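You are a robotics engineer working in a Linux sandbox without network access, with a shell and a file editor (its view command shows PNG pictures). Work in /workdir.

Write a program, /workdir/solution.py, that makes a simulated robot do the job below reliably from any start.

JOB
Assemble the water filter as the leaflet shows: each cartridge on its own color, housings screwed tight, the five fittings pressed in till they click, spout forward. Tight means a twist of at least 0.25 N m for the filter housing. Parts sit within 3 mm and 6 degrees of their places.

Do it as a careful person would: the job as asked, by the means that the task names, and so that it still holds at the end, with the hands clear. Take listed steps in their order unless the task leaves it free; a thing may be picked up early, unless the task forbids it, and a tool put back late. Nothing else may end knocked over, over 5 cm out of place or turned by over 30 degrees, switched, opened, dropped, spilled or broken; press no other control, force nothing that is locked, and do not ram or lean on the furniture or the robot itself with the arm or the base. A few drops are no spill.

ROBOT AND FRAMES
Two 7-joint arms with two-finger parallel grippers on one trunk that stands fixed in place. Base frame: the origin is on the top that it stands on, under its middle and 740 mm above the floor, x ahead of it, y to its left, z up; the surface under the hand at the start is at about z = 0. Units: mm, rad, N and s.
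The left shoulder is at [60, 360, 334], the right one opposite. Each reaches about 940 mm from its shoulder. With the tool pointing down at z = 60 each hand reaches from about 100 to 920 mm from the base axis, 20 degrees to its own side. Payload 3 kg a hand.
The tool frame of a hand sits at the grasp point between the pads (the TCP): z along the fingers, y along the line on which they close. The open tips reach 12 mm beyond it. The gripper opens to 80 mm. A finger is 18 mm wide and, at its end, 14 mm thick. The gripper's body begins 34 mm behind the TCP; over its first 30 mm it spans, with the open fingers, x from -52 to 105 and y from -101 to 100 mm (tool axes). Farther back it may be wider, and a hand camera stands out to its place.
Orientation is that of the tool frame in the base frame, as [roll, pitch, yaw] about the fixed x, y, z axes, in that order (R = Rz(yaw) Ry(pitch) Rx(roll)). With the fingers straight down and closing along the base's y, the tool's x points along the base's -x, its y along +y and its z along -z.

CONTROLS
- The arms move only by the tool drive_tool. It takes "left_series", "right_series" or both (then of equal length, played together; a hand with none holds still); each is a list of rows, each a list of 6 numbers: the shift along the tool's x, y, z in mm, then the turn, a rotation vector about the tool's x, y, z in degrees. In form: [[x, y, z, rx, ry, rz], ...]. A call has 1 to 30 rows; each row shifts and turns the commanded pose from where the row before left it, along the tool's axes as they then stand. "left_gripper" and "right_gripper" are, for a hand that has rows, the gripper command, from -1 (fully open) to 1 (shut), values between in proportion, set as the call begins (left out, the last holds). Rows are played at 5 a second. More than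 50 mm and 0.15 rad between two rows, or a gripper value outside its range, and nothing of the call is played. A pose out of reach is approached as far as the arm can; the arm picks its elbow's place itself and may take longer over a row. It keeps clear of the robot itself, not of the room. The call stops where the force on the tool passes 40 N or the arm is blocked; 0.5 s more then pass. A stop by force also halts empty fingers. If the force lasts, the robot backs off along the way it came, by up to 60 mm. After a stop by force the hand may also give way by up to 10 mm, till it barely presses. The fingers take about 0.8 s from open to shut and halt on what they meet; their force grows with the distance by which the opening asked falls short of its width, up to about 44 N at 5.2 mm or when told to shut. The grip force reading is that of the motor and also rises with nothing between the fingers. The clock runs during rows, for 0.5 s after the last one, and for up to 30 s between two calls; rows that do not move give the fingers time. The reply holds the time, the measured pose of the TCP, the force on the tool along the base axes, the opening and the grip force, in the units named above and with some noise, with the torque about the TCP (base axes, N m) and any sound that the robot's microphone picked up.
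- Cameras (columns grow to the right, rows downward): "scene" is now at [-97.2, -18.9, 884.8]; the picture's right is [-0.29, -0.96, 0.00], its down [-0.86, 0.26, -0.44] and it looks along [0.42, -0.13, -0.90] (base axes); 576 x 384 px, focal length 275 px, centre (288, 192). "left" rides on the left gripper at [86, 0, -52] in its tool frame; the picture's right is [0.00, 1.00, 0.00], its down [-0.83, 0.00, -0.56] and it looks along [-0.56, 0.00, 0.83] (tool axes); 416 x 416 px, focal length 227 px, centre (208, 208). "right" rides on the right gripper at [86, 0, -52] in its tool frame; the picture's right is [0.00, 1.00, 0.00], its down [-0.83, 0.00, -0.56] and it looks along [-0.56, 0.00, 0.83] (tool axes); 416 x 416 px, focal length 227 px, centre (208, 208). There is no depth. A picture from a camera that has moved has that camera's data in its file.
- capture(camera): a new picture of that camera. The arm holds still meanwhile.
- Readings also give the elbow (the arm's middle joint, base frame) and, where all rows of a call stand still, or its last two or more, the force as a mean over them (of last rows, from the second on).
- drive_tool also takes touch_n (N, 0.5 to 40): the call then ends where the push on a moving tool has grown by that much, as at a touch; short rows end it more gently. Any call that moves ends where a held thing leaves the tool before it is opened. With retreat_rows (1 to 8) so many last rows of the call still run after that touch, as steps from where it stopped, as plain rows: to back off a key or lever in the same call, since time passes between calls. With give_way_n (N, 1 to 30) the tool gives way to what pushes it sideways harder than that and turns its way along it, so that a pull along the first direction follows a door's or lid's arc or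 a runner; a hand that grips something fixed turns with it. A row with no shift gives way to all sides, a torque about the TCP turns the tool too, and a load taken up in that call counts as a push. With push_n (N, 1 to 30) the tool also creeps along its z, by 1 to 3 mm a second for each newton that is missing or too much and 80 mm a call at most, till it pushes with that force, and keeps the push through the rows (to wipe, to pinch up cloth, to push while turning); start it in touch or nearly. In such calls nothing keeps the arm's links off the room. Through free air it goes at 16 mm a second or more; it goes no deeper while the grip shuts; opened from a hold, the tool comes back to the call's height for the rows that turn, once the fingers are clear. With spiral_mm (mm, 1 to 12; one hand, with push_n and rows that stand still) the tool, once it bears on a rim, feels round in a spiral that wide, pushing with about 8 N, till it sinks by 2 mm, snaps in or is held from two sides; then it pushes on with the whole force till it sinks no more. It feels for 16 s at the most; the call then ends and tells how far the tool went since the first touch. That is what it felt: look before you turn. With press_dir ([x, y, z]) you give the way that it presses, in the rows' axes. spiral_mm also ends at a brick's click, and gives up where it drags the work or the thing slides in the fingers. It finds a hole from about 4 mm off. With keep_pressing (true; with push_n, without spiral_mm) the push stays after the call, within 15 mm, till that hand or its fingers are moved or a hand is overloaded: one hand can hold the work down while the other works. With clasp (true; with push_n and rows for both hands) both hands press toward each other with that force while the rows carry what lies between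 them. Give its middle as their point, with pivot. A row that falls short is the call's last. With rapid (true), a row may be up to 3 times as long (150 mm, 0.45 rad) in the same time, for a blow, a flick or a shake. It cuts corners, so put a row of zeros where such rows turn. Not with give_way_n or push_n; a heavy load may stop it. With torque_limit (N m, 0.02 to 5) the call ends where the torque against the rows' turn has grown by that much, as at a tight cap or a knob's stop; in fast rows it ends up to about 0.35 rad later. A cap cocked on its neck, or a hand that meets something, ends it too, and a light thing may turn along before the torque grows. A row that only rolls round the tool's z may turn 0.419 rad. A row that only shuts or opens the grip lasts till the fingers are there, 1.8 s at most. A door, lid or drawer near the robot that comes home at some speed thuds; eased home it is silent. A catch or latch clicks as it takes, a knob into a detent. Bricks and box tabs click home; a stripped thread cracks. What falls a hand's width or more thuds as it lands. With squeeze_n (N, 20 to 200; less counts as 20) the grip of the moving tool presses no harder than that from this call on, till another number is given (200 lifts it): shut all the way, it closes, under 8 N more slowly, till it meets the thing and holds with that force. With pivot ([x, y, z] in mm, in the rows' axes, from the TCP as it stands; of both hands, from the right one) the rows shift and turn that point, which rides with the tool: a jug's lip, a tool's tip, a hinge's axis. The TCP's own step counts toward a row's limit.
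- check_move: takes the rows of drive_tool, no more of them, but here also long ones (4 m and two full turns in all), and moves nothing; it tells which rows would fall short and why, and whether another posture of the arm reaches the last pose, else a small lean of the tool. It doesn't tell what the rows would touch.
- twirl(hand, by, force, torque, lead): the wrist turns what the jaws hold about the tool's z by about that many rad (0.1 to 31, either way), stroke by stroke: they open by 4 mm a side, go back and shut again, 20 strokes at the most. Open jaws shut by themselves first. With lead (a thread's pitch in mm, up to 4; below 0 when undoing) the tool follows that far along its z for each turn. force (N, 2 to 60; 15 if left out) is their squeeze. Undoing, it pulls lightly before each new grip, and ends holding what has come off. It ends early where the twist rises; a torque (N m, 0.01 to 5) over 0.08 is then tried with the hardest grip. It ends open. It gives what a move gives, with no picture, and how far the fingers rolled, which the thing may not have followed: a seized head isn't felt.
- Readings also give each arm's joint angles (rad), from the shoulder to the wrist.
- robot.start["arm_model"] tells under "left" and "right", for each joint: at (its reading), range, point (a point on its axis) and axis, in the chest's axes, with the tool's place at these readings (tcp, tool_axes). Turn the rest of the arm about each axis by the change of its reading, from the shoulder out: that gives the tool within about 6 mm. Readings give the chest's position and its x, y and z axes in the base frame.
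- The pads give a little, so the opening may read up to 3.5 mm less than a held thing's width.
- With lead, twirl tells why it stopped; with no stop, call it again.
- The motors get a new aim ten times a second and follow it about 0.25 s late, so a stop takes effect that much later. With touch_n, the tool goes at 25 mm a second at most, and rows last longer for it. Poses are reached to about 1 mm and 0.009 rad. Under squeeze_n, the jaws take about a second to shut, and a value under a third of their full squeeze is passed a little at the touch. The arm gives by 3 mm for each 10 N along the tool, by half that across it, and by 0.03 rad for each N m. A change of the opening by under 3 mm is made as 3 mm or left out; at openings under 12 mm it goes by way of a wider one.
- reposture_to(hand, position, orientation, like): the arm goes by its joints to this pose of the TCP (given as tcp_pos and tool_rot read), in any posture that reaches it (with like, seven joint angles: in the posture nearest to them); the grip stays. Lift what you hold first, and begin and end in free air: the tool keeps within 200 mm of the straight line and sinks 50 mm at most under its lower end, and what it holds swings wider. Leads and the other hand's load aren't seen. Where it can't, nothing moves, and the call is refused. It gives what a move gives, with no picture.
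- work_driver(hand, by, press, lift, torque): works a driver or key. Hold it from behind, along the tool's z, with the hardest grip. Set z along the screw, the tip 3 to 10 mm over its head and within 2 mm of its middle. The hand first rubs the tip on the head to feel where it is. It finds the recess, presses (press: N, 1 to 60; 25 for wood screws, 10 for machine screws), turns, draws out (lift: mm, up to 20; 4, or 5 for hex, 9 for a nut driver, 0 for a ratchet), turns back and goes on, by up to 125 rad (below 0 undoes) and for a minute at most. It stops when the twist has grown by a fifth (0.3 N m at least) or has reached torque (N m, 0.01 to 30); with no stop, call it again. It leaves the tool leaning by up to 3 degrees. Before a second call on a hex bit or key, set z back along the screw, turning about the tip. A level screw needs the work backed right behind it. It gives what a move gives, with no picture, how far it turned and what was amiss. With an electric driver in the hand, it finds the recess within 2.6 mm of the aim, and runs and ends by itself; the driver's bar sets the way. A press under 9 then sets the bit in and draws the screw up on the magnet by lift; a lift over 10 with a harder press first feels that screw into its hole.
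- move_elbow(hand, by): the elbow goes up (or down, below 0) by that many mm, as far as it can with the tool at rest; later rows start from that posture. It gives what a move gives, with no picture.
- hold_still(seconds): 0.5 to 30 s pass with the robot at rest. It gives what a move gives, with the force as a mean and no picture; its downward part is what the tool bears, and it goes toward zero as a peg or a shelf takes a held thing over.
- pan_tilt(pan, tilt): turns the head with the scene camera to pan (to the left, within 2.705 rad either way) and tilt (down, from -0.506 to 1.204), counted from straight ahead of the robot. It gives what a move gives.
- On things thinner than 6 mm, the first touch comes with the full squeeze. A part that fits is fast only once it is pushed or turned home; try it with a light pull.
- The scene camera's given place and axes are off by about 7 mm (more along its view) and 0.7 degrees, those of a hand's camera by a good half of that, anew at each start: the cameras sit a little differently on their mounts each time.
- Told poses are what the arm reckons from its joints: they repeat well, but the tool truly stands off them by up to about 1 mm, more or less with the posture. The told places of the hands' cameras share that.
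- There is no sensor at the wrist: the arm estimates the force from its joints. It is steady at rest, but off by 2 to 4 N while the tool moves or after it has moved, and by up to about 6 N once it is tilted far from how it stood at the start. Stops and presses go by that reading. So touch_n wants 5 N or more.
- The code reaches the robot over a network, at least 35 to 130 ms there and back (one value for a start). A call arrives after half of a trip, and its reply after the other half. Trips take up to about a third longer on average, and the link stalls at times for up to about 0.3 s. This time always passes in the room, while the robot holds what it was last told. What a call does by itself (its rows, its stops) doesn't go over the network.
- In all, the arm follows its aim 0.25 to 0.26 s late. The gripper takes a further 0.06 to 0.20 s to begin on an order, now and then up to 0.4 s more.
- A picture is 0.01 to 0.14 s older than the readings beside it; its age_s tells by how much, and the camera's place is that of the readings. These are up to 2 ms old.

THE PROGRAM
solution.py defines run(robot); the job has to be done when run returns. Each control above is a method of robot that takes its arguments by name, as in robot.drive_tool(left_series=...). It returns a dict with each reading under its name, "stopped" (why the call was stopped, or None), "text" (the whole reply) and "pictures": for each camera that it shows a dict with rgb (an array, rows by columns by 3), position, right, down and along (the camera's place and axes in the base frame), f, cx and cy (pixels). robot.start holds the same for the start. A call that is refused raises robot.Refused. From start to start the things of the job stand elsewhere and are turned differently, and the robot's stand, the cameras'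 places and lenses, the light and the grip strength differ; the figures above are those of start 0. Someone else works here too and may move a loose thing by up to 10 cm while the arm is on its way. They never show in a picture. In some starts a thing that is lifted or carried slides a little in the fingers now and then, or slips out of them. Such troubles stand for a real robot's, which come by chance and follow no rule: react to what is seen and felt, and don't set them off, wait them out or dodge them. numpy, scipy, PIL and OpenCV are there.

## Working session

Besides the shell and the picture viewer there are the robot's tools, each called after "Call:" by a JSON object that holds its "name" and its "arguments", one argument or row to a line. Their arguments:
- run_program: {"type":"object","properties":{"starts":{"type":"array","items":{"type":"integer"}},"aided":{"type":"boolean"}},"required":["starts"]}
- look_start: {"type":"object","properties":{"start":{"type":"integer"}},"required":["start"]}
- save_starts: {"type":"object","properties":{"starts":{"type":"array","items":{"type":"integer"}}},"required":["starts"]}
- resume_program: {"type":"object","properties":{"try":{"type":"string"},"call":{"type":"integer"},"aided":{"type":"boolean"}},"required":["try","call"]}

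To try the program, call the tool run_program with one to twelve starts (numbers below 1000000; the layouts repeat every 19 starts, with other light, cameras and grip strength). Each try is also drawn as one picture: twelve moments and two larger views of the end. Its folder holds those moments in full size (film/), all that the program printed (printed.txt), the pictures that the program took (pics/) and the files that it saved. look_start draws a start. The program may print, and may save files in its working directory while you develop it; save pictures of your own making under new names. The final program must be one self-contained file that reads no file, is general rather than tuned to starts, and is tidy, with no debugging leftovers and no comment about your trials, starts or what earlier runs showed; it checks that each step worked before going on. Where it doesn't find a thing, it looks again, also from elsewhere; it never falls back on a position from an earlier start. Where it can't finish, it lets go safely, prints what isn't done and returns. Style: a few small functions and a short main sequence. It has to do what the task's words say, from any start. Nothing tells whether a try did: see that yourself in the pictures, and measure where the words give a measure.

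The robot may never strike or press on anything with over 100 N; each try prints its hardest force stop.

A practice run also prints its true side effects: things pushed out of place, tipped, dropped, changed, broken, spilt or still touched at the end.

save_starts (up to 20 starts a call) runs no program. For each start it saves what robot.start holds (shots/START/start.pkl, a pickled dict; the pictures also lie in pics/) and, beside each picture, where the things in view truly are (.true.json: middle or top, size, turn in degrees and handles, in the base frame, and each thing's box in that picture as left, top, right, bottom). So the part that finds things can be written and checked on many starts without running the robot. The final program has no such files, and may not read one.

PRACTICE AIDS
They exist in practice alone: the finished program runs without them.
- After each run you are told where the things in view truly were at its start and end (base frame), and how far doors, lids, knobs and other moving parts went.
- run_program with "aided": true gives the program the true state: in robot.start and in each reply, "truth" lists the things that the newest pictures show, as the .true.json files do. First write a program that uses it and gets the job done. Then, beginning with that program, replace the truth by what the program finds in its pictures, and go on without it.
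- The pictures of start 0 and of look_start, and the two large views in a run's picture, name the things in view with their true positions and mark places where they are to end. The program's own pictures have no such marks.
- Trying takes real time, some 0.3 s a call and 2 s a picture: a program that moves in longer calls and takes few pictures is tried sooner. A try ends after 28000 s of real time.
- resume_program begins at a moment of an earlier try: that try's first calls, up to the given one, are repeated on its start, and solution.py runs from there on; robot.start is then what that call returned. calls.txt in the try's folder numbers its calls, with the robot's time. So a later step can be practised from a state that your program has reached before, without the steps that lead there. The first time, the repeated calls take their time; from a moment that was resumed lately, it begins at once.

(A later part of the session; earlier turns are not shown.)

```bash
cd /workdir && cat src/h_handle.py
```

```text
# ---------------------------------------------------------------- handling the parts

TWIST = 0.38        # N m, well over what counts as tight


def raised(pose, height):
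    return shift(z=height) @ pose


def sighted(cell, thing, view, tool):
    """A tool pose that was planned at a thing, moved to where this hand's camera sees the thing.

    The more level the camera looks, the less is made of what it tells along its line of sight.
    """
    (_, score), pose = refit(cell, thing, [view], (30, 30, 0, 0, 0, 0.03 * (thing.model.radius > 100)), (5, 3, 1.5, 1))
    if score < 0.9 * FOUND or norm(pose[:3, 3] - thing.pose[:3, 3]) > 8:
        raise Setback(f"the {thing.name} is not where it was")
    moved = pose @ inv(thing.pose) @ tool
    x, y, z = (tool - view.camera)[:3, 3]
    doubt = 0.36 * np.outer((x, y, 0), (x, y, 0)) / (0.36 * (x * x + y * y) + z * z)
    return shift(*doubt @ (tool - moved)[:3, 3]) @ moved


def hover(hold):
    """Bring the hand to above a hold, and take a picture from there."""
    hold.arm.travel(hold.q)
    return hold.arm.capture()


def lower(arm, goal, gentle=8.0):
    """Go straight down to a pose, the last stretch slowly, and stop at a touch. Returns the height still to go."""
    arm.ceiling = max(arm.ceiling, arm.pose[2, 3])
    over = raised(goal, max(arm.pose[2, 3] - goal[2, 3] - 5, gentle))
    if arm.slide(over, touch_n=15) and arm.slide(raised(goal, gentle), touch_n=12):
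        arm.slide(goal, 1.5, touch_n=7)
    return arm.pose[2, 3] - goal[2, 3]


def lift(arm):
    """Go straight up to where the hand came down from."""
    if arm.ceiling > arm.pose[2, 3] + 2 and not arm.slide(raised(arm.pose, arm.ceiling - arm.pose[2, 3]), 15):
        raise Setback("the hand could not be lifted")


def push(arm, force, **options):
    arm.rows(np.zeros((8, 6)), push_n=force, press_dir=(-arm.pose[2, :3]).tolist(), **options)


@contextlib.contextmanager
def holding(cell, part, hold):
    """Come down on a part and grip it; afterwards, whatever happens, let go of it and draw the hand up."""
    arm, grip = hold.arm, hold.grip
    opening, deeper = min(grip.width + grip.play, 80), 4 * (part.model is RING)
    part.tried.append(hold.tool)
    try:
        arm.grip(opening)
        tool = sighted(cell, part, hover(hold), hold.tool)
        if lower(arm, raised(tool, -deeper) @ shift(z=-grip.back), 8 + deeper) > 3 + deeper:
            raise Setback("the hand met something on its way down")
        if grip.back:
            arm.slide(tool, 1.5, touch_n=7)
        if not 1.5 < arm.grip(0) < opening - 2 or abs(arm.read("opening") - grip.width) > grip.doubt:
            raise Setback("the fingers did not close on it")
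        arm.carry(part, shift(*difference(arm.pose, tool)[:3] * (1, 0, 1)) @ inv(grip.frame))
        yield
    except Setback:
        if arm.held:
            lower(arm, raised(arm.pose, -arm.pose[2, 3]))
        raise
    finally:
        arm.let_go(opening)
        if grip.back:
            arm.slide(arm.pose @ shift(z=-grip.back), touch_n=12)
        lift(arm)


def guide_in(arm, part, tool, force):
    """Lower a part onto its peg or into its hole; if it meets the rim, feel round for the way in."""
    rim, clicks = part.kind.rim, arm.cell.clicks
    if lower(arm, raised(tool, -3), rim + 9) - 3 > rim / 2 or part.model is HOUSING:
        push(arm, force, spiral_mm=5)
    if arm.pose[2, 3] - tool[2, 3] > max(rim / 2 + 2, 7) and arm.cell.clicks == clicks:
        raise Setback("it did not go in")


def screw_tight(cell, arm):
    """Screw the held housing down. Returns whether it got tight."""
    for _ in range(3):
        reply = cell.call("twirl", hand=arm.side, by=14, force=30, torque=TWIST, lead=2)
        if "rose to the torque" in reply["text"]:
            return True
    return False


def fasten(cell, arm, part, clicks):
    """Screw or press home a part that is held in its seat. clicks: how many had been heard before it got there."""
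    if part.model is HOUSING:
        part.fast = screw_tight(cell, arm)
    elif part.model in FITTINGS:
        for force in (22, 30):
            if cell.clicks == clicks:
                push(arm, force)
        part.fast = cell.clicks > clicks
    else:
        push(arm, 28)
        part.fast = True


def put(cell, part, hold, stop):
    """Take the held part to a stop, and set it down or fit it there."""
    arm = hold.arm
    lift(arm)
    view, clicks = hover(hold), cell.clicks
    tool = hold.tool @ inv(hold.grip.frame) @ inv(arm.in_hand)
    if stop.fixture:
        tool = sighted(cell, stop.fixture, view, tool)
    if not stop.fixture or part.model is RING:  # a ring is let go just over its neck
        if lower(arm, tool if stop.fixture else raised(tool, -7), 14) > 35:
            raise Setback("something is in the way where it is to go")
    elif stop.fixture is cell.base and (part.model.round or hold.grip.cost < LAST_RESORT):
        guide_in(arm, part, tool, 10 if part.model is HOUSING else 20)
        fasten(cell, arm, part, clicks)
    else:                                       # into the peg board, or loosely until its heading has been seen
        guide_in(arm, part, tool, 8)
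        part.fast = stop.fixture is cell.base and cell.clicks > clicks
    if stop.fixture is cell.base:
        arm.carry(part, inv(arm.pose) @ cell.seat(part))


def move(cell, part, start, end, stop):
    """Take a part from where it is to a stop; if that goes wrong, put it back."""
    in_hole = any(norm(hole[:3, 3] - part.pose[:3, 3]) < 6 for hole in cell.peg_holes())
    origin, part.fast = Stop(part.pose, 0, cell.peg_board if in_hole else None), False
    with holding(cell, part, start):
        try:
            put(cell, part, end, stop)
        except Setback:
            if start.arm.held:
                part.tried.append(end.tool)
                put(cell, part, start, origin)
                start.arm.held = None
            raise


def best_hold(cell, part, grips, pose):
    holds = [find_hold(arm, part, grip, pose) for arm in cell.arms for grip in grips]
    if not any(holds):
        raise Setback("no way of reaching it in its seat was found")
    return min(filter(None, holds), key=lambda hold: hold.cost + hold.grip.cost)


def refasten(cell, part):
    """Grip a part that stands loose in its seat, turn it to its heading, and screw or press it home."""
    hold = best_hold(cell, part, [grip for grip in part.kind.grips if grip.upright], part.pose)
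    seat, arm, clicks = cell.seat(part), hold.arm, cell.clicks
    twist = seat @ turn("z", -heading_error(cell, part)) @ inv(seat)
    with holding(cell, part, hold):
        if not part.model.round:
            arm.slide(twist @ arm.pose, torque_limit=0.5)
        fasten(cell, arm, part, clicks)


def press_ring(cell, part):
    """Push a ring that hangs on its neck down with the tips of the open fingers."""
    hold = best_hold(cell, part, [RING_PRESS], cell.seat(part))
    arm = hold.arm
    part.tried.append(hold.tool)
    arm.grip(RING_PRESS.width + RING_PRESS.play)
    tool = sighted(cell, cell.base, hover(hold), hold.tool)
    lower(arm, tool, 20)
    lift(arm)
```

```bash
cd /workdir && cat src/d_vision.py
```

```text
# ---------------------------------------------------------------- seeing

PAINTS = ["none", "blue", "glass", "green", "red", "brass", "black", "gloss", "white", "gray", "wood", "paper", "chrome"]
WOOD_TINT = np.array([0.21, 0.30])
Outline = namedtuple("Outline", "points normals inside outside weight")


def balanced(rgb, casts):
    """A picture's log colours without its colour cast and exposure, judged by what is grey or wooden in it.

    casts holds the camera's earlier casts and gets this one; the first guess comes from the palm at the picture's lower end.
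    """
    level = np.log(cv2.GaussianBlur(np.float32(rgb), (0, 0), 0.6) + 8)
    tint = level[..., :2] - level[..., 1:]
    cast = np.median(casts, 0) if casts else np.median(tint[-28:], (0, 1)) - 0.05
    for _ in range(3):
        off = tint - cast - WOOD_TINT * ((tint - cast).sum(-1, keepdims=True) > 0.25)
        table = (norm(off) < 0.15) & (level[..., 1] > 4)
        cast += np.median(off[table], 0) if table.any() else 0
    casts.append(cast)
    return level - np.float32([cast[0], 0, -cast[1]]) - (np.median(level[table, 1]) if table.any() else 5)


def paint_maps(level):
    """From a picture's log colours: the picture, its edges, and how well each pixel suits each paint."""
    red, yellow, light = level[..., 0] - level[..., 1], level[..., 1] - level[..., 2], level.max(-1)
    warm, colour, around = red + yellow, np.ptp(level, axis=-1), np.minimum(cv2.blur(light, (75, 75)), 0)
    image = np.exp(level)
    slope = norm(cv2.morphologyEx(image, cv2.MORPH_GRADIENT, np.ones((3, 3)))) / norm(image)
    maps = dict(
        none=np.ones_like(red), chrome=ramp(cv2.medianBlur(slope, 5), 0.08, 0.3),
        blue=ramp(warm, -0.35, -0.7), glass=ramp(warm, 0.25, 0.0) * ramp(warm, -1.2, -0.8),
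        green=ramp(red, -0.1, -0.3) * ramp(yellow, 0.05, 0.25), red=ramp(red, 0.45, 0.7),
        brass=ramp(yellow, 0.45, 0.7) * ramp(red, 0.7, 0.55), black=ramp(light, -0.4, -0.8) * ramp(colour, 0.6, 0.35),
        white=ramp(light - around, -0.4, 0.2) * ramp(colour, 0.42, 0.28), gray=ramp(colour, 0.32, 0.2) * ramp(light, -1.2, -0.8),
        wood=ramp(warm, 0.25, 0.4) * ramp(red, 0.55, 0.45), paper=ramp(light, -0.3, 0.15) * ramp(colour, 0.45, 0.33))
    maps["gloss"] = np.maximum(maps["black"], 0.5 * ramp(colour, 0.7, 0.5))
    return image, ramp(slope, 0.06, 0.2), np.array([maps[paint] for paint in PAINTS], np.float16)


class View:
    """One picture from a hand's camera."""

    def __init__(self, picture, arm):
        self.arm, self.tool, self.opening = arm, arm.pose, arm.read("opening")
        self.told = shift(*picture["position"])
        self.told[:3, :3] = Rotation.from_matrix(np.c_[picture["right"], picture["down"], picture["along"]]).as_matrix()
        self.f, self.centre = picture["f"], np.array([picture["cx"], picture["cy"]]) - 0.5
        self.image, self.edges, self.maps = paint_maps(balanced(picture["rgb"], arm.casts))
        self.size = np.array(self.image.shape[1::-1])
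        self.mask_hand()

    @property
    def camera(self):
        return self.told @ small_motion(self.arm.camera_error)

    def project(self, points):
        """The pixels of points that are given in the camera's frame."""
        return points[..., :2] / np.maximum(points[..., 2:], 1) * self.f + self.centre

    def cover(self, pieces, pose, margin, hollow=()):
        """The pixels that pieces cover, with a margin; of pieces with a paint in hollow, only the border."""
        mask, to_camera = np.zeros(self.size[::-1], np.uint8), inv(self.camera) @ pose
        for piece in pieces:
            points = apply(to_camera, corners(piece))
            if points[:, 2].min() > 5:
                border = cv2.convexHull(np.int32(self.project(points)))
                cv2.polylines(mask, [border], True, 1, 2 * margin + 1)
                if piece.paint not in hollow:
                    cv2.fillConvexPoly(mask, border, 1)
        return mask > 0

    def mask_hand(self):
        self.clear = ~self.cover(finger_pieces(self.opening), self.tool, 3 if self.arm.camera_error.any() else 12)
        self.clear[:2] = self.clear[-36:] = self.clear[:, :2] = self.clear[:, -2:] = False

    def index(self, pixels):
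        """Row and column of the nearest pixels."""
        pixels = np.clip(pixels + 0.5, 0, self.size - 1).astype(np.intp)
        return pixels[..., 1], pixels[..., 0]


def paints_hit(pieces, eyes, rays):
    """How far each ray gets, and the paint that it meets."""
    hits = np.array([ray_hit(p, eyes, rays) for p in pieces])
    paints = np.array([PAINTS.index(p.paint or "none") for p in pieces])[hits.argmin(0)]
    return hits.min(0), np.where(np.isinf(hits.min(0)), 0, paints)


def outline(model, poses, view, others=()):
    """Where the picture should show a change of paint if the model stood at each of the poses.

    The points are in the model's frame; the normals are in the picture and lead from inside to outside.
    Things in others (for a single pose only) may hide some of the points.
    """
    to_camera = inv(view.camera) @ poses
    eyes = inv(to_camera)[:, None, :3, 3]
    samples = [np.broadcast_to(model.edges, (len(poses),) + model.edges.shape)]
    for piece in (p for p in model.pieces if p.round):
        eye = apply(inv(piece.frame), eyes[:, 0])
        angles = np.arctan2(eye[:, 1:2], eye[:, :1]) + np.arccos(np.minimum(piece.half[0] / norm(eye[:, None, :2]), 1)) * (1, -1)
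        for z in spread(2 * piece.half[2] / model.spacing):
            flank = apply(piece.frame, np.stack([np.cos(angles), np.sin(angles), np.full_like(angles, z)], -1) * piece.half)
            samples.append(np.stack([flank, np.broadcast_to(piece.frame[:3, 2], flank.shape)], -2))
    points, tangents = np.moveaxis(np.concatenate(samples, 1), -2, 0)
    rays = points - eyes
    across = np.cross(rays, tangents)
    across /= norm(across)[..., None] + 1e-9
    gap = across * 1.3 * norm(rays)[..., None] / view.f
    reach, paints = paints_hit(model.pieces, eyes, np.array([rays, rays - gap, rays + gap]))
    valid = (paints[1] != paints[2]) & (reach[0] > 1 - 1.0 / norm(rays))
    flip = reach[2] < reach[1]
    inside, outside = np.where(flip, paints[2], paints[1]), np.where(flip, paints[1], paints[2])
    across[flip] *= -1
    share = 1 / np.maximum(valid.sum(1, keepdims=True), 12)
    for thing in others:
        T = inv(thing.pose) @ poses[0]
        far, paint = paints_hit(thing.model.pieces, apply(T, eyes), (rays + across * norm(gap)[..., None]) @ T[:3, :3].T)
        valid &= (far > 0.99) & (paint != inside)
    normals = (across @ np.swapaxes(to_camera[:, :3, :3], 1, 2))[..., :2]
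    order = np.argsort(~valid, 1, kind="stable")[:, :max(valid.sum(1).max(), 1)]
    pick = np.arange(len(poses))[:, None], order
    return Outline(*(part[pick] for part in (points, normals / (norm(normals)[..., None] + 1e-9), inside, outside, valid * share)))


def evidence(view, line, inner, outer):
    """From 0 to 1: how well pairs of pixels show the change of paint that an outline expects."""
    a, b = view.image[inner], view.image[outer]
    contrast = ((a - b) ** 2).sum(-1) / ((a + b) ** 2).sum(-1)
    behind = np.where(line.outside > 0, 0.5 + 0.5 * view.maps[(line.outside,) + outer], 1)
    return view.maps[(line.inside,) + inner] * behind * (1 - 0.5 * view.maps[(line.inside,) + outer]) * contrast / (contrast + 0.004)


def match(model, poses, views, offsets=np.zeros((1, 3)), margin=0.0, others=(), partly=False):
    """For each offset and pose: how well the pictures show the model there, from 0 to 1.

    What is hidden or out of the picture counts against it, unless partly is set.
    """
    total, seen = np.zeros((2, len(offsets), len(poses)))
    for view in views:
        line = outline(model, poses, view, others)
        if margin:
            thin = line.weight.shape[1] // 50 + 1
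            line = Outline(*(part[:, ::thin] for part in line[:-1]), line.weight[:, ::thin] * thin)
        camera = view.camera
        points = np.float32(apply(inv(camera) @ poses, line.points) + (offsets @ camera[:3, :3])[:, None, None])
        pixels, gap = view.project(points), line.normals * np.maximum(1.5, margin * view.f / np.maximum(points[..., 2:], 50))
        inner, outer = view.index(pixels - gap), view.index(pixels + gap)
        weight = line.weight * (view.clear[inner] & view.clear[outer])
        total += (weight * evidence(view, line, inner, outer)).sum(-1)
        seen += weight.sum(-1)
    return total / (seen + 0.02) if partly else 2 * total / (seen + len(views) + 0.2)


def trace(model, pose, view, reach, others):
    """Look across the outline, up to reach mm, for the real edges: model points, normals, pixels and weights."""
    line = Outline(*(part[0, :, None] for part in outline(model, pose[None], view, others)))
    points = apply(inv(view.camera) @ pose, line.points)
    reach = np.clip(reach * view.f / np.median(points[..., 2]), 2, 25)
    steps = np.arange(-int(2 * reach) - 3, int(2 * reach) + 4) / 2
    pixels = view.project(points) + steps[:, None] * line.normals
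    inner, outer = view.index(pixels - 1.5 * line.normals), view.index(pixels + 1.5 * line.normals)
    colours = cv2.remap(view.image, np.float32(pixels), None, cv2.INTER_LINEAR, borderMode=cv2.BORDER_REPLICATE)
    slope = norm(np.gradient(colours, axis=1)) ** 2
    sharpness = np.sqrt(slope) / norm(colours)
    quality = evidence(view, line, inner, outer) * sharpness / (sharpness + 0.06) * np.exp(-0.5 * (steps / reach) ** 2)
    best = quality[:, 3:-3].argmax(1)[:, None] + 3
    rows, window = np.arange(len(best))[:, None], best + np.arange(-3, 4)
    peak = slope[rows, window] ** 2 + 1e-12
    found = (peak[..., None] * pixels[rows, window]).sum(1) / peak.sum(1, keepdims=True)
    weight = (quality * (line.weight > 0) * (view.clear[inner] & view.clear[outer]))[rows, best][:, 0]
    good = weight > 0.06
    return line.points[good, 0], line.normals[good, 0], found[good], np.sqrt(weight[good])


FREE = np.array([30, 30, 30, 0.6, 0.6, 0.6])
FLAT = np.array([30, 30, 0, 0, 0, 0.6])
CAMERA_PLAY = np.array([5, 5, 5, 0.01, 0.01, 0.01])


def fit(model, pose, views, reaches, play=FREE, pivot=None, others=(), arms=()):
    """The pose that puts the model's outline on the pictures' edges.

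    play says how far the model may shift and turn along the axes of pivot (by default the base frame's,
    through its middle). The cameras of the given arms are calibrated along with it.
    """
    pivot = shift(*apply(pose, model.middle[None])[0]) if pivot is None else pivot
    play = np.array(play)
    scale = np.concatenate([play] + [CAMERA_PLAY] * len(arms))
    x = np.concatenate([np.zeros(6)] + [arm.camera_error / CAMERA_PLAY for arm in arms])

    def take(x):
        for arm, error in zip(arms, (x * scale)[6:].reshape(-1, 6)):
            arm.camera_error = error
        return pivot @ small_motion(x[:6] * play) @ inv(pivot) @ pose

    def misses(x):
        moved = take(x)
        return np.concatenate([((view.project(apply(inv(view.camera) @ moved, points)) - found) * normals).sum(1) * weight
                               for view, (points, normals, found, weight) in zip(views, traces)] + [x / 2])

    for reach in reaches:
        traces = [trace(model, take(x), view, reach, others) for view in views]
        for _ in range(3):
            now = misses(x)
            J = np.array([(misses(x + step) - now) / 1e-4 if s else step[0] * 0 * now for step, s in zip(np.eye(len(x)) * 1e-4, scale)]).T
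            w = 1 / (1 + (now / (0.25 + 0.2 * reach)) ** 2)
            x = x - np.linalg.solve(J.T * w @ J + 1e-6 * np.eye(len(x)), J.T * w @ now)
    return take(x)


def showing(views, point):
    """The views that have the point in the picture."""
    pixels = [view.project(apply(inv(view.camera), point[None]))[0] for view in views]
    return [view for view, pixel in zip(views, pixels) if (pixel > 0).all() and (pixel < view.size - (0, 36)).all()]


def floor_under(spots, things):
    """The height of the table, board or base at each spot (x, y)."""
    above, heights = np.c_[spots, np.full(len(spots), 60.0)], [np.zeros(len(spots))]
    for thing in things:
        if thing.model in (BASE, RIB_BOARD, PEG_BOARD):
            local = apply(inv(thing.pose), above)
            heights += [60 - ray_hit(p, local, -thing.pose[2, :3]) for p in thing.model.hull if not p.round]
    return np.max(heights, 0)


def neighbours(model, pose, things, within=60):
    middle = apply(pose, model.middle[None])[0]
    return [t for t in things if t.model.distance(t.pose, np.r_[middle, model.radius][None], within + 1)[0] < within]


def overlap(model, pose, things):
    """How deep the model would reach into the table or into other things."""
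    points = move_balls(pose, np.c_[model.edges[:, 0], np.zeros(len(model.edges))])
    return -min([points[:, 2].min()] + [t.model.distance(t.pose, points, 1).min() for t in things])


def colour_votes(model, points, views, things):
    """How many edges in the model's key paint the pictures show round each point, besides those of known things."""
    total, seen = np.zeros((2, len(points)))
    for view in views:
        camera, key = view.camera, view.maps[PAINTS.index(model.key)] * view.edges * view.clear
        for thing in things:
            key[view.cover(thing.model.pieces, thing.pose, 3, ["gray"] * (thing.model is not BASE or model.key != "white"))] = 0
        size = int(1.3 * model.radius * view.f / np.clip(norm(points - camera[:3, 3]).min() + 30, 100, 600)) | 1
        key = cv2.blur(key, (size, size)) - (model.radius < 100) * cv2.blur(key, (2 * size + 1,) * 2)
        pixel = view.index(view.project(apply(inv(camera), points)))
        total += np.sqrt(key[pixel].clip(0)) * view.clear[pixel]
        seen += view.clear[pixel]
    return total / (seen + 0.5)


def settle(model, pose, things):
    """The pose raised or lowered until the model just touches what is under it."""
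    points = apply(pose, model.points)
    floor = np.min([floor_under(points[:, :2] + aside, things) for aside in ((2, 2), (2, -2), (-2, 2), (-2, -2))], 0)
    return shift(z=(floor - points[:, 2]).max()) @ pose


def at_rest(model, pose, things):
    """The nearest pose in which the model can lie on a level floor."""
    up, middle = pose[2, :3], apply(pose, model.middle[None])
    ups = np.array([(0, np.sin(a), np.cos(a)) for a in model.leans])
    if model.round:
        ups = ups @ turn("z", np.arctan2(-up[0], up[1]))[:3, :3].T
    level = np.eye(4)
    level[:3, :3] = Rotation.align_vectors([(0, 0, 1)], [pose[:3, :3] @ ups[(ups @ up).argmax()]])[0].as_matrix() @ pose[:3, :3]
    return model.set_down(level, np.r_[middle[0, :2], floor_under(middle[:, :2], things)])


def polish(model, pose, views, things, reach):
    """Fit the model from a rough pose on. Returns how well it matches, and the pose.

    The model is taken to lie level unless it matches better askew, and there is something to lean on.
    """
    views, near = showing(views, apply(pose, model.middle[None])[0]), neighbours(model, pose, things)
    if model.radius > 100:
        pose = fit(model, pose, views, (reach, reach / 2, reach / 4, 2), FLAT, others=near)
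        middle = np.c_[apply(pose, model.middle[None]), 0]
        crowded = any(t.model.radius > 100 and t.model.distance(t.pose, middle)[0] < 30 for t in near)
        return match(model, pose[None], views, others=near)[0, 0] * (not crowded), pose
    free = fit(model, pose, views, (reach, reach / 2, 1.5, 1), FREE, others=near)
    level = fit(model, at_rest(model, free, near), views, (3, 2, 1), FLAT, others=near)
    for _ in range(2):
        free = fit(model, settle(model, free, near), views, (1.5,), FREE * (1, 1, 0, 1, 1, 1), others=near)
    propped = overlap(model, shift(z=6) @ at_rest(model, free, near), near) > -3 or np.ptp(floor_under(apply(free, model.points)[:, :2], near)) > 3
    return higher(*((match(model, pose[None], views, others=near)[0, 0] - doubt - 0.03 * max(overlap(model, pose, near) - 2, 0), pose)
                    for pose, doubt in ((level, 0), (free, 0.03 if propped else 0.15))))


def higher(*results):
    return max(results, key=lambda result: result[0])


def spots_round(model, centre, extent):
    step = max(model.radius / 11, 2.5)
    return np.mgrid[-extent[0]:extent[0]:step, -extent[1]:extent[1]:step].reshape(2, -1).T + centre[:2], step


def search_near(model, views, things, centre, best=(0, None)):
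    """Try all the ways in which the model can lie about a spot. Returns the best match and its pose."""
    reach = 0.7 * model.radius + 8
    spots, step = spots_round(model, centre, (reach, reach))
    spots = spots[norm(spots - centre[:2]) < reach]
    spots = np.c_[spots, floor_under(spots, things) * (model.radius < 100)]
    origin = np.median(spots, 0)
    poses = model.set_down(model.rests, origin)
    scores = match(model, poses, showing(views, origin + (0, 0, 10)), spots - origin, 0.7 * step)
    tried = []
    for i, j in zip(*np.unravel_index(np.argsort(-scores, None)[:400], scores.shape)):
        if len(tried) == 4 or scores[i, j] < max(0.6 * best[0], 0.72 * scores.max(), 0.15):
            break
        pose = shift(*spots[i] - origin) @ poses[j]
        points = apply(pose, model.points[::4] * ((0, 0, 1) if model.round else 1))
        if all(norm(points - other).max() > 0.35 * model.radius for other in tried) and overlap(model, pose, things) < 14:
            tried.append(points)
            best = higher(best, polish(model, pose, views, things, 2 * step))
    return best


def search_at(model, views, things, places):
    """Try the model upright at each of a few places, in any heading."""
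    poses = np.array([place @ turn("z", a) for place in places for a in circle(1 if model.round else 36)])
    pose = poses[match(model, poses, views, margin=2.5)[0].argmax()]
    near = neighbours(model, pose, things)
    sway = 0.02 * (model is SPOUT)
    pose = fit(model, pose, views, (4, 2, 1), (3, 3, 1.5, sway, sway, 0.3), shift(*pose[:3, 3]), near)
    return match(model, pose[None], views, others=near)[0, 0], pose


def search(model, views, things, centre, extent, best=(0, None)):
    """Look for a model anywhere in an area, first where most of its key paint shows."""
    spots = spots_round(model, centre, extent)[0]
    spots = spots[spots[:, 0] < FAR_END]
    height = min(np.ptp(apply(rest, model.points)[:, 2]) for rest in model.rests) / 2 + 7
    points = np.c_[spots, np.full(len(spots), height)]
    votes = colour_votes(model, points, views, things)
    points, votes = points[votes > 0.02], votes[votes > 0.02]
    for thing in (t for t in things if t.model.radius < 100):
        votes[thing.model.distance(thing.pose, np.c_[points, 0 * votes], 1) < 0] = 0
    for count in range(12):
        if not votes.any() or best[0] > 0.6 - (0.04 if model.radius < 100 else 0.02) * count:
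            break
        peak = points[votes.argmax()]
        votes[norm(points - peak) < 0.7 * model.radius + 8] = 0
        best = search_near(model, views, things, peak, best)
    return best
```

```bash
cd /workdir && cat src/e_robot.py src/c_kin.py
```

```text
# ---------------------------------------------------------------- moving the arms

class Thing:
    def __init__(self, name, model, pose=None):
        self.name, self.model, self.pose = name, model, pose

    def middle(self):
        return apply(self.pose, self.model.middle[None])[0]


class Cell:
    """The robot with its latest readings, and everything that is known to stand around it."""

    def __init__(self, robot):
        self.robot, self.reply, self.clicks = robot, robot.start, 0
        self.arms = [Arm(self, side) for side in ("left", "right")]
        self.all = [Thing("pole", POLE, shift())] + [Thing("pedestal", PEDESTAL, shift(60, y)) for y in (360, -360)]
        self.base, self.peg_board = Thing("filter base", BASE), Thing("peg board", PEG_BOARD)
        self.unseen = [Thing("unseen things", UNSEEN, shift())]     # kept clear of until all things are found

    @property
    def things(self):
        """The things whose places are known."""
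        return [thing for thing in self.all if thing.pose is not None]

    @contextlib.contextmanager
    def supposing(self, poses):
        """Take things to be at other poses for a while."""
        real = {thing: thing.pose for thing in poses}
        try:
            for thing, pose in poses.items():
                thing.pose = pose
            yield
        finally:
            for thing, pose in real.items():
                thing.pose = pose

    def seat(self, part):
        return self.base.pose @ part.place

    def at_seat(self, thing):
        return isinstance(thing, Part) and thing.pose is not None and norm(thing.pose[:2, 3] - self.seat(thing)[:2, 3]) < 20

    def place(self, thing, pose):
        """Take a thing to stand at this pose; the filter base takes along the parts that are at their seats."""
        for part in list(filter(self.at_seat, self.all)) if thing is self.base else []:
            part.pose = pose @ inv(thing.pose) @ part.pose
        thing.pose = pose

    def peg_holes(self):
        return [self.peg_board.pose @ shift(*at, BAR_TOP - STEM) for at in PEG_HOLES]

    def call(self, control, **arguments):
        try:
            self.reply = getattr(self.robot, control)(**arguments)
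        except self.robot.Refused as refusal:
            raise Refusal(f"{control} was refused: {refusal}")
        self.clicks += any(sound in self.reply["text"] for sound in ("snap", "click"))
        for arm in (arm for arm in self.arms if arm.held):
            arm.held.pose = arm.pose @ arm.in_hand
            if arm.read("opening") < 1 or "left the tool" in self.reply["text"]:
                arm.drop()
                raise Setback("it slipped out of the fingers")
        return self.reply

    def distance(self, balls, skip=()):
        """How far each ball is from the table and the things on it."""
        skip = list(skip) + [arm.held for arm in self.arms]
        gaps = [t.model.distance(t.pose, balls) for t in self.things + self.unseen if t not in skip]
        return np.min(gaps + [balls[..., 2] - balls[..., 3]], 0)


def ball_gap(a, b):
    return (norm(a[..., :, None, :3] - b[..., None, :, :3]) - a[..., :, None, 3] - b[..., None, :, 3]).min((-1, -2))


def straight(a, b, step=20.0, angle=0.1):
    """Poses along the straight line from a to b, a itself left out."""
    d = difference(a, b)
    n = int(max(norm(d[:3]) / step, norm(d[3:]) / angle)) + 1
    return [a @ small_motion(d * i / n) for i in range(1, n + 1)]


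class Arm:
    def __init__(self, cell, side):
        self.cell, self.side, self.kin = cell, side, Kinematics(side)
        self.camera_error, self.casts = np.zeros(6), []
        self.held, self.in_hand = None, None    # the part in the hand, and its pose in the tool's frame
        self.ceiling = 0.0                      # the height from which the hand last came down

    def read(self, name):
        return np.array(self.cell.reply[f"{self.side}_{name}"], float)

    @property
    def q(self):
        return self.read("joint angles")

    @property
    def pose(self):
        T = shift(*self.read("tcp_pos"))
        T[:3, :3] = Rotation.from_euler("xyz", self.read("tool_rot")).as_matrix()
        return T

    @property
    def other(self):
        return next(arm for arm in self.cell.arms if arm is not self)

    def outline(self):
        hand = hand_balls(self.read("opening"))
        return np.vstack([hand, move_balls(self.in_hand, self.held.kind.balls)]) if self.held else hand

    def room(self, q, hand, other_q=PARKED, skip=()):
        """The free room round the links and round the hand, for each posture."""
        links, hand = self.kin.balls(q, hand)
        fixed = np.vstack(self.other.kin.balls(other_q, PALM_BALLS[::4]))
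        ends = np.concatenate([links[..., 14:, :], hand[..., ::3, :]], -2)
        robot = np.minimum(np.minimum(ball_gap(links, fixed), ball_gap(ends, fixed) - 20), ball_gap(ends, links[..., :7, :]) - 15)
        return np.minimum(self.cell.distance(links[..., 3:, :], skip).min(-1), robot), self.cell.distance(hand, skip).min(-1)

    def way_is_free(self, a, b, hand):
        """Whether the joints can go straight from a to b. The room asked for grows away from the two ends."""
        way = np.linspace(a, b, int(effort(a, b) / 0.04) + 3)
        tcp = self.kin.tool(way)[:, :3, 3]
        room = np.minimum(*self.room(way, hand, self.other.q))
        needed = np.minimum(*(room[end] + np.maximum(norm(tcp - tcp[end]) - 30, 0) / 12 for end in (0, -1)))
        return (room > np.minimum(needed, 26) - 4).all()

    def way_out(self, q, hand):
        """Postures that lead from q up into the open, in growing steps."""
        way = [q]
        for step in (0.02, 0.03, 0.05, 0.07, 0.1, 0.15, 0.2):
            near = np.clip(way[-1] + RNG.normal(0, step, (80, 7)), JOINT_LOW + 0.11, JOINT_HIGH - 0.11)
            room = np.minimum(*self.room(near, hand, self.other.q))
            way.append(near[(room + self.kin.tool(near)[:, 2, 3] / 10 - 3 * strain(near)).argmax()])
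        return way[1:]

    def route(self, goal):
        """Postures to pass through on a free way to the goal, short and low if possible."""
        hand = self.outline()
        if self.way_is_free(self.q, goal, hand):
            return [goal]
        for scatter in (0.2, 0.3, 0.3, 0.6):
            ends = np.array([self.q, goal, PARKED] + self.way_out(self.q, hand) + self.way_out(goal, hand))
            blends = ends[RNG.integers(len(ends), size=(400, 2))].mean(1) + RNG.normal(0, scatter, (400, 7))
            blends = blends[(np.minimum(*self.room(blends, hand, self.other.q)) > 28) & (joint_room(blends) > 0.15)]
            nodes = np.vstack([ends, blends[np.argsort(self.kin.tool(blends)[:, 2, 3] + RNG.uniform(0, 600, len(blends)))[:50]]])
            toll = 0.3 + 2 * ramp(self.kin.tool(nodes)[:, 2, 3], 300, 900)
            cost = effort(nodes[:, None], nodes) + toll[:, None] + toll
            path = cheapest_path(cost, lambda a, b: cost[a, b] * self.way_is_free(nodes[a], nodes[b], hand), 400)
            if path:
                return nodes[path[1:]]
        raise Setback("there is no free way for the arm")

    def reposture(self, q):
        """Take a posture close by, by the joints or else by the tool's rows. Returns False if the arm was stopped."""
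        poses = self.kin.tool(np.linspace(self.q, q, 4))
        try:
            return not self.cell.call("reposture_to", hand=self.side, position=poses[-1, :3, 3].tolist(), like=q.tolist(),
                                      orientation=Rotation.from_matrix(poses[-1, :3, :3]).as_euler("xyz").tolist())["stopped"]
        except Refusal:
            return all(self.slide(pose, touch_n=15) for pose in poses[1:])

    def swing(self, goal):
        """Move the joints straight to a posture, in short legs: on a long one the robot may choose a way of its own.

        Returns False if the arm has strayed from that line.
        """
        way = np.linspace(self.q, goal, int(effort(self.q, goal) / (0.45 if self.held else 0.9)) + 2)
        for before, q in zip(way, way[1:]):
            if not self.reposture(q):
                self.reposture(before)
                raise Setback("the arm was stopped on its way")
            links = self.kin.balls(np.array([self.q, q]), PALM_BALLS)[0]
            if norm(links[0] - links[1])[2:].max() > 90:
                return False
        return True

    def travel(self, goal):
        """Go to a posture through free air, with the other arm parked."""
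        self.ceiling = 0.0
        if goal is not PARKED and effort(self.other.q, PARKED) > 0.4:
            self.other.travel(PARKED)
        for _ in range(3):
            if all(self.swing(q) for q in self.route(goal)):
                return
        raise Setback("the arm does not take the planned posture")

    def rows(self, rows, opening=None, **options):
        if opening is not None:
            options[f"{self.side}_gripper"] = float(1 - opening / 40)
        return self.cell.call("drive_tool", **{f"{self.side}_series": np.asarray(rows, float).tolist()}, **options)

    def slide(self, goal, step=25.0, **options):
        """Move the tool along a straight line. Returns False if it was stopped on the way or fell short."""
        poses = [self.pose] + straight(self.pose, goal, step)
        rows = [difference(a, b) / (1, 1, 1, DEG, DEG, DEG) for a, b in zip(poses, poses[1:])]
        stopped = any(self.rows(rows[i:i + 30], **options)["stopped"] for i in range(0, len(rows), 30))
        return not stopped and norm(self.pose[:3, 3] - goal[:3, 3]) < 18

    def grip(self, opening, **options):
        self.rows(np.zeros((2, 6)), opening, **options)
        return self.read("opening")

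    def carry(self, part, in_hand):
        self.held, self.in_hand, part.pose = part, in_hand, self.pose @ in_hand

    def drop(self):
        """Take the held part to lie under where it was last."""
        part, self.held = self.held, None
        spot = part.middle()[:2]
        part.pose = part.model.set_down(np.eye(4), np.r_[spot, floor_under(spot[None], self.cell.things)])

    def let_go(self, opening):
        self.held = None
        self.grip(opening)

    def capture(self):
        return View(self.cell.robot.capture(camera=self.side)["pictures"][self.side], self)


# ---------------------------------------------------------------- the arms and hands
# Figures are those of the right arm, stretched straight up, from its shoulder; the left is its mirror image.

JOINT_AXES = "zyzyzyz"
JOINT_POINTS = np.array([(0, 0, 0), (0, 0, 0), (0, 0, 316), (82.5, 0, 316), (0, 0, 700), (0, 0, 700), (-88, 0, 807)])
TOOL_AT_ZERO = shift(-88, 0, 907)
JOINT_LOW = np.array([-2.862, -1.727, -2.862, 0.105, -2.862, -0.575, -3.647])
JOINT_HIGH = np.array([2.862, 1.727, 2.862, 3.036, 2.862, 3.124, 2.076])
JOINT_WEIGHT = np.array([1.2, 1.2, 1.0, 1.0, 0.7, 0.7, 0.5])
PARKED = np.array([0.45, -0.4, -1.3, 1.6, 0.0, 1.6, -0.4])
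LINK_BALLS = {
    1: [(0, 55, 0, 62), (0, -55, 0, 62), (0, 0, 100, 62), (0, 0, 170, 60)],
    2: [(0, 0, 235, 60), (45, 25, 285, 60), (82, 55, 316, 56)],
    3: [(82, -55, 316, 56), (45, -25, 350, 60), (0, 0, 410, 60)],
    4: [(0, 0, 470, 58), (0, 35, 520, 52), (0, 70, 570, 42), (0, 85, 620, 38), (0, 65, 665, 50), (0, 65, 700, 58)],
    5: [(0, 0, 700, 52), (-45, 0, 700, 52), (-88, 0, 680, 50), (-88, 0, 725, 48)],
    6: [(-88, 0, 760, 48), (-88, 0, 785, 47), (-88, -65, 775, 30)],
}
LINK_BALLS = {link: np.array(balls, float) for link, balls in LINK_BALLS.items()}
PALM_BALLS = np.vstack([
    ball_grid((-13, 13), np.linspace(-94, 94, 17), [-41], 8), ball_grid((-14, 14), np.linspace(-85, 85, 9), [-62], 18),
    ball_grid([0], np.linspace(-72, 72, 7), [-88], 32), ball_grid((-46, -36), (-14, 0, 14), (-46, -61, -76), 9),
    [(90, 0, -61, 20), (92, 9, -55, 10), (92, -9, -55, 10), (65, 0, -69, 13), (45, 0, -76, 13)]]) + (0, 0, 0, 2)
CAMERA_MOUNT = shift(86, 0, -52) @ turn("y", -34.2 * DEG) @ turn("z", np.pi / 2)
DOWN = turn("y", np.pi)


def finger_pieces(opening):
    """The two fingers, each as its tip, its slanted middle and its root."""
    y = opening / 2
    return [box((-9.5, 9.5), (y + a, y + b), z, frame=turn("z", side)) for side in (0, np.pi)
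            for a, b, z in ((0, 14, (-9, 12)), (6, 22, (-22, -9)), (10, 27, (-40, -22)))]


def hand_balls(opening):
    """Balls and points that outline the hand at this opening, in the tool's frame."""
    y = opening / 2
    finger = np.vstack([ball_grid((-9, 0, 9), (y, y + 7, y + 14), (12, 5, -2, -9), 0),
                        ball_grid((-4, 4), [y + 14], [-17], 8), ball_grid((-3, 3), [y + 18], [-28], 9)])
    return np.vstack([finger, finger * (1, -1, 1, 1), PALM_BALLS])


def body_balls(model):
    """Balls that fill a model, for when it is carried."""
    balls = []
    for piece in model.hull:
        r, h = max(piece.half[:2]), piece.half[2]
        along = np.linspace(-1, 1, int(2 * h / r) + 2) * max(h - 0.6 * r, 0)
        balls.append(move_balls(piece.frame, ball_grid([0], [0], along, 1.15 * r)))
    return np.vstack(balls)


class Kinematics:
    """Forward and inverse kinematics of one arm, for many postures at once."""

    def __init__(self, side):
        self.mirror = np.diag([1.0, -1.0 if side == "left" else 1.0, 1.0, 1.0])
        self.shoulder = self.mirror @ shift(60, -360, 334)

    def links(self, q):
        frames, T = [], self.shoulder
        for j, (axis, point) in enumerate(zip(JOINT_AXES, JOINT_POINTS)):
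            step = turn(axis, q[..., j])
            step[..., :3, 3] = point - step[..., :3, :3] @ point
            T = T @ step
            frames.append(T)
        return frames

    def tool(self, q):
        return self.links(q)[-1] @ TOOL_AT_ZERO @ self.mirror

    def balls(self, q, hand):
        """Balls round the links and round the hand (given in the tool's frame), in the base frame."""
        frames = self.links(q)
        arm = np.concatenate([move_balls(frames[link], balls) for link, balls in LINK_BALLS.items()], -2)
        return arm, move_balls(frames[-1] @ TOOL_AT_ZERO @ self.mirror, hand)

    def postures(self, pose, spare=0.14):
        """Postures that reach a tool pose and stay off the joints' limits, swept over the last joint."""
        T = inv(self.shoulder) @ pose @ self.mirror
        q7 = np.tile(np.arange(JOINT_LOW[6] + spare, JOINT_HIGH[6] - spare, 0.04), 2)
        R6 = T[:3, :3] @ turn("z", -q7)[:, :3, :3]
        v = -np.einsum("nji,nj->ni", R6, T[:3, 3] + R6 @ (88, 0, -207))
        upper, fore = np.hypot(82.5, 316), np.hypot(82.5, 384)
        with np.errstate(invalid="ignore"):
            q4 = np.arccos(((v ** 2).sum(1) - upper ** 2 - fore ** 2) / (2 * upper * fore))
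            q4 += np.arctan2(82.5, 316) + np.arctan2(82.5, 384)
            u = turn("y", -q4)[:, :3, :3] @ (-82.5, 0, -316) + (82.5, 0, -384)
            branch = np.repeat([1, -1], len(q7) // 2)
            q6 = branch * np.arccos(u[:, 2] / np.hypot(v[:, 0], v[:, 2])) - np.arctan2(v[:, 0], v[:, 2])
        w = np.einsum("nij,nj->ni", turn("y", q6)[:, :3, :3], v)
        q5 = np.arctan2(0, u[:, 0]) - np.arctan2(w[:, 1], w[:, 0])
        R3 = R6 @ (turn("y", -q6) @ turn("z", -q5) @ turn("y", -q4))[:, :3, :3]
        q1, q2, q3 = np.arctan2(R3[:, 1, 2], R3[:, 0, 2]), lean(R3), np.arctan2(R3[:, 2, 1], -R3[:, 2, 0])
        q = np.c_[q1, q2, q3, q4, q5, q6, q7]
        q = np.vstack([q, q * (1, -1, 1, 1, 1, 1, 1) + (np.pi, 0, np.pi, 0, 0, 0, 0)])
        centre = (JOINT_LOW + JOINT_HIGH) / 2
        q = (q - centre + np.pi) % (2 * np.pi) - np.pi + centre
        return q[(joint_room(q) > spare) & (np.abs(q[:, 2]) < 2.1)]

    def follow(self, q, poses):
        """The postures that the arm takes from q on along a row of tool poses, as far as it can reach them."""
        way, nudges = [], np.vstack([np.zeros(7), np.eye(7) * 1e-4])
        for pose in poses:
            for _ in range(5):
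                T = inv(self.tool(q + nudges)) @ pose
                error = np.c_[T[:, :3, 3], 300 * Rotation.from_matrix(T[:, :3, :3]).as_rotvec()]
                if norm(error[0]) < 0.3:
                    break
                J = (error[0] - error[1:]).T / 1e-4
                q = q + J.T @ np.linalg.solve(J @ J.T + 25 * np.eye(6), error[0])
            if norm(error[0]) > 1 or joint_room(q) < 0.06:
                break
            way.append(q)
        return np.array(way).reshape(-1, 7)


def joint_room(q):
    return np.minimum(q - JOINT_LOW, JOINT_HIGH - q).min(-1)


def effort(a, b):
    return norm((a - b) * JOINT_WEIGHT)


def strain(q):
    """How awkward a posture is: near a joint's limit, twisted, or stretched out."""
    return 6 * np.maximum(0, 0.4 - joint_room(q)) + 0.4 * q[..., 2] ** 2 + 4 * np.maximum(0, 0.95 - q[..., 3])
```

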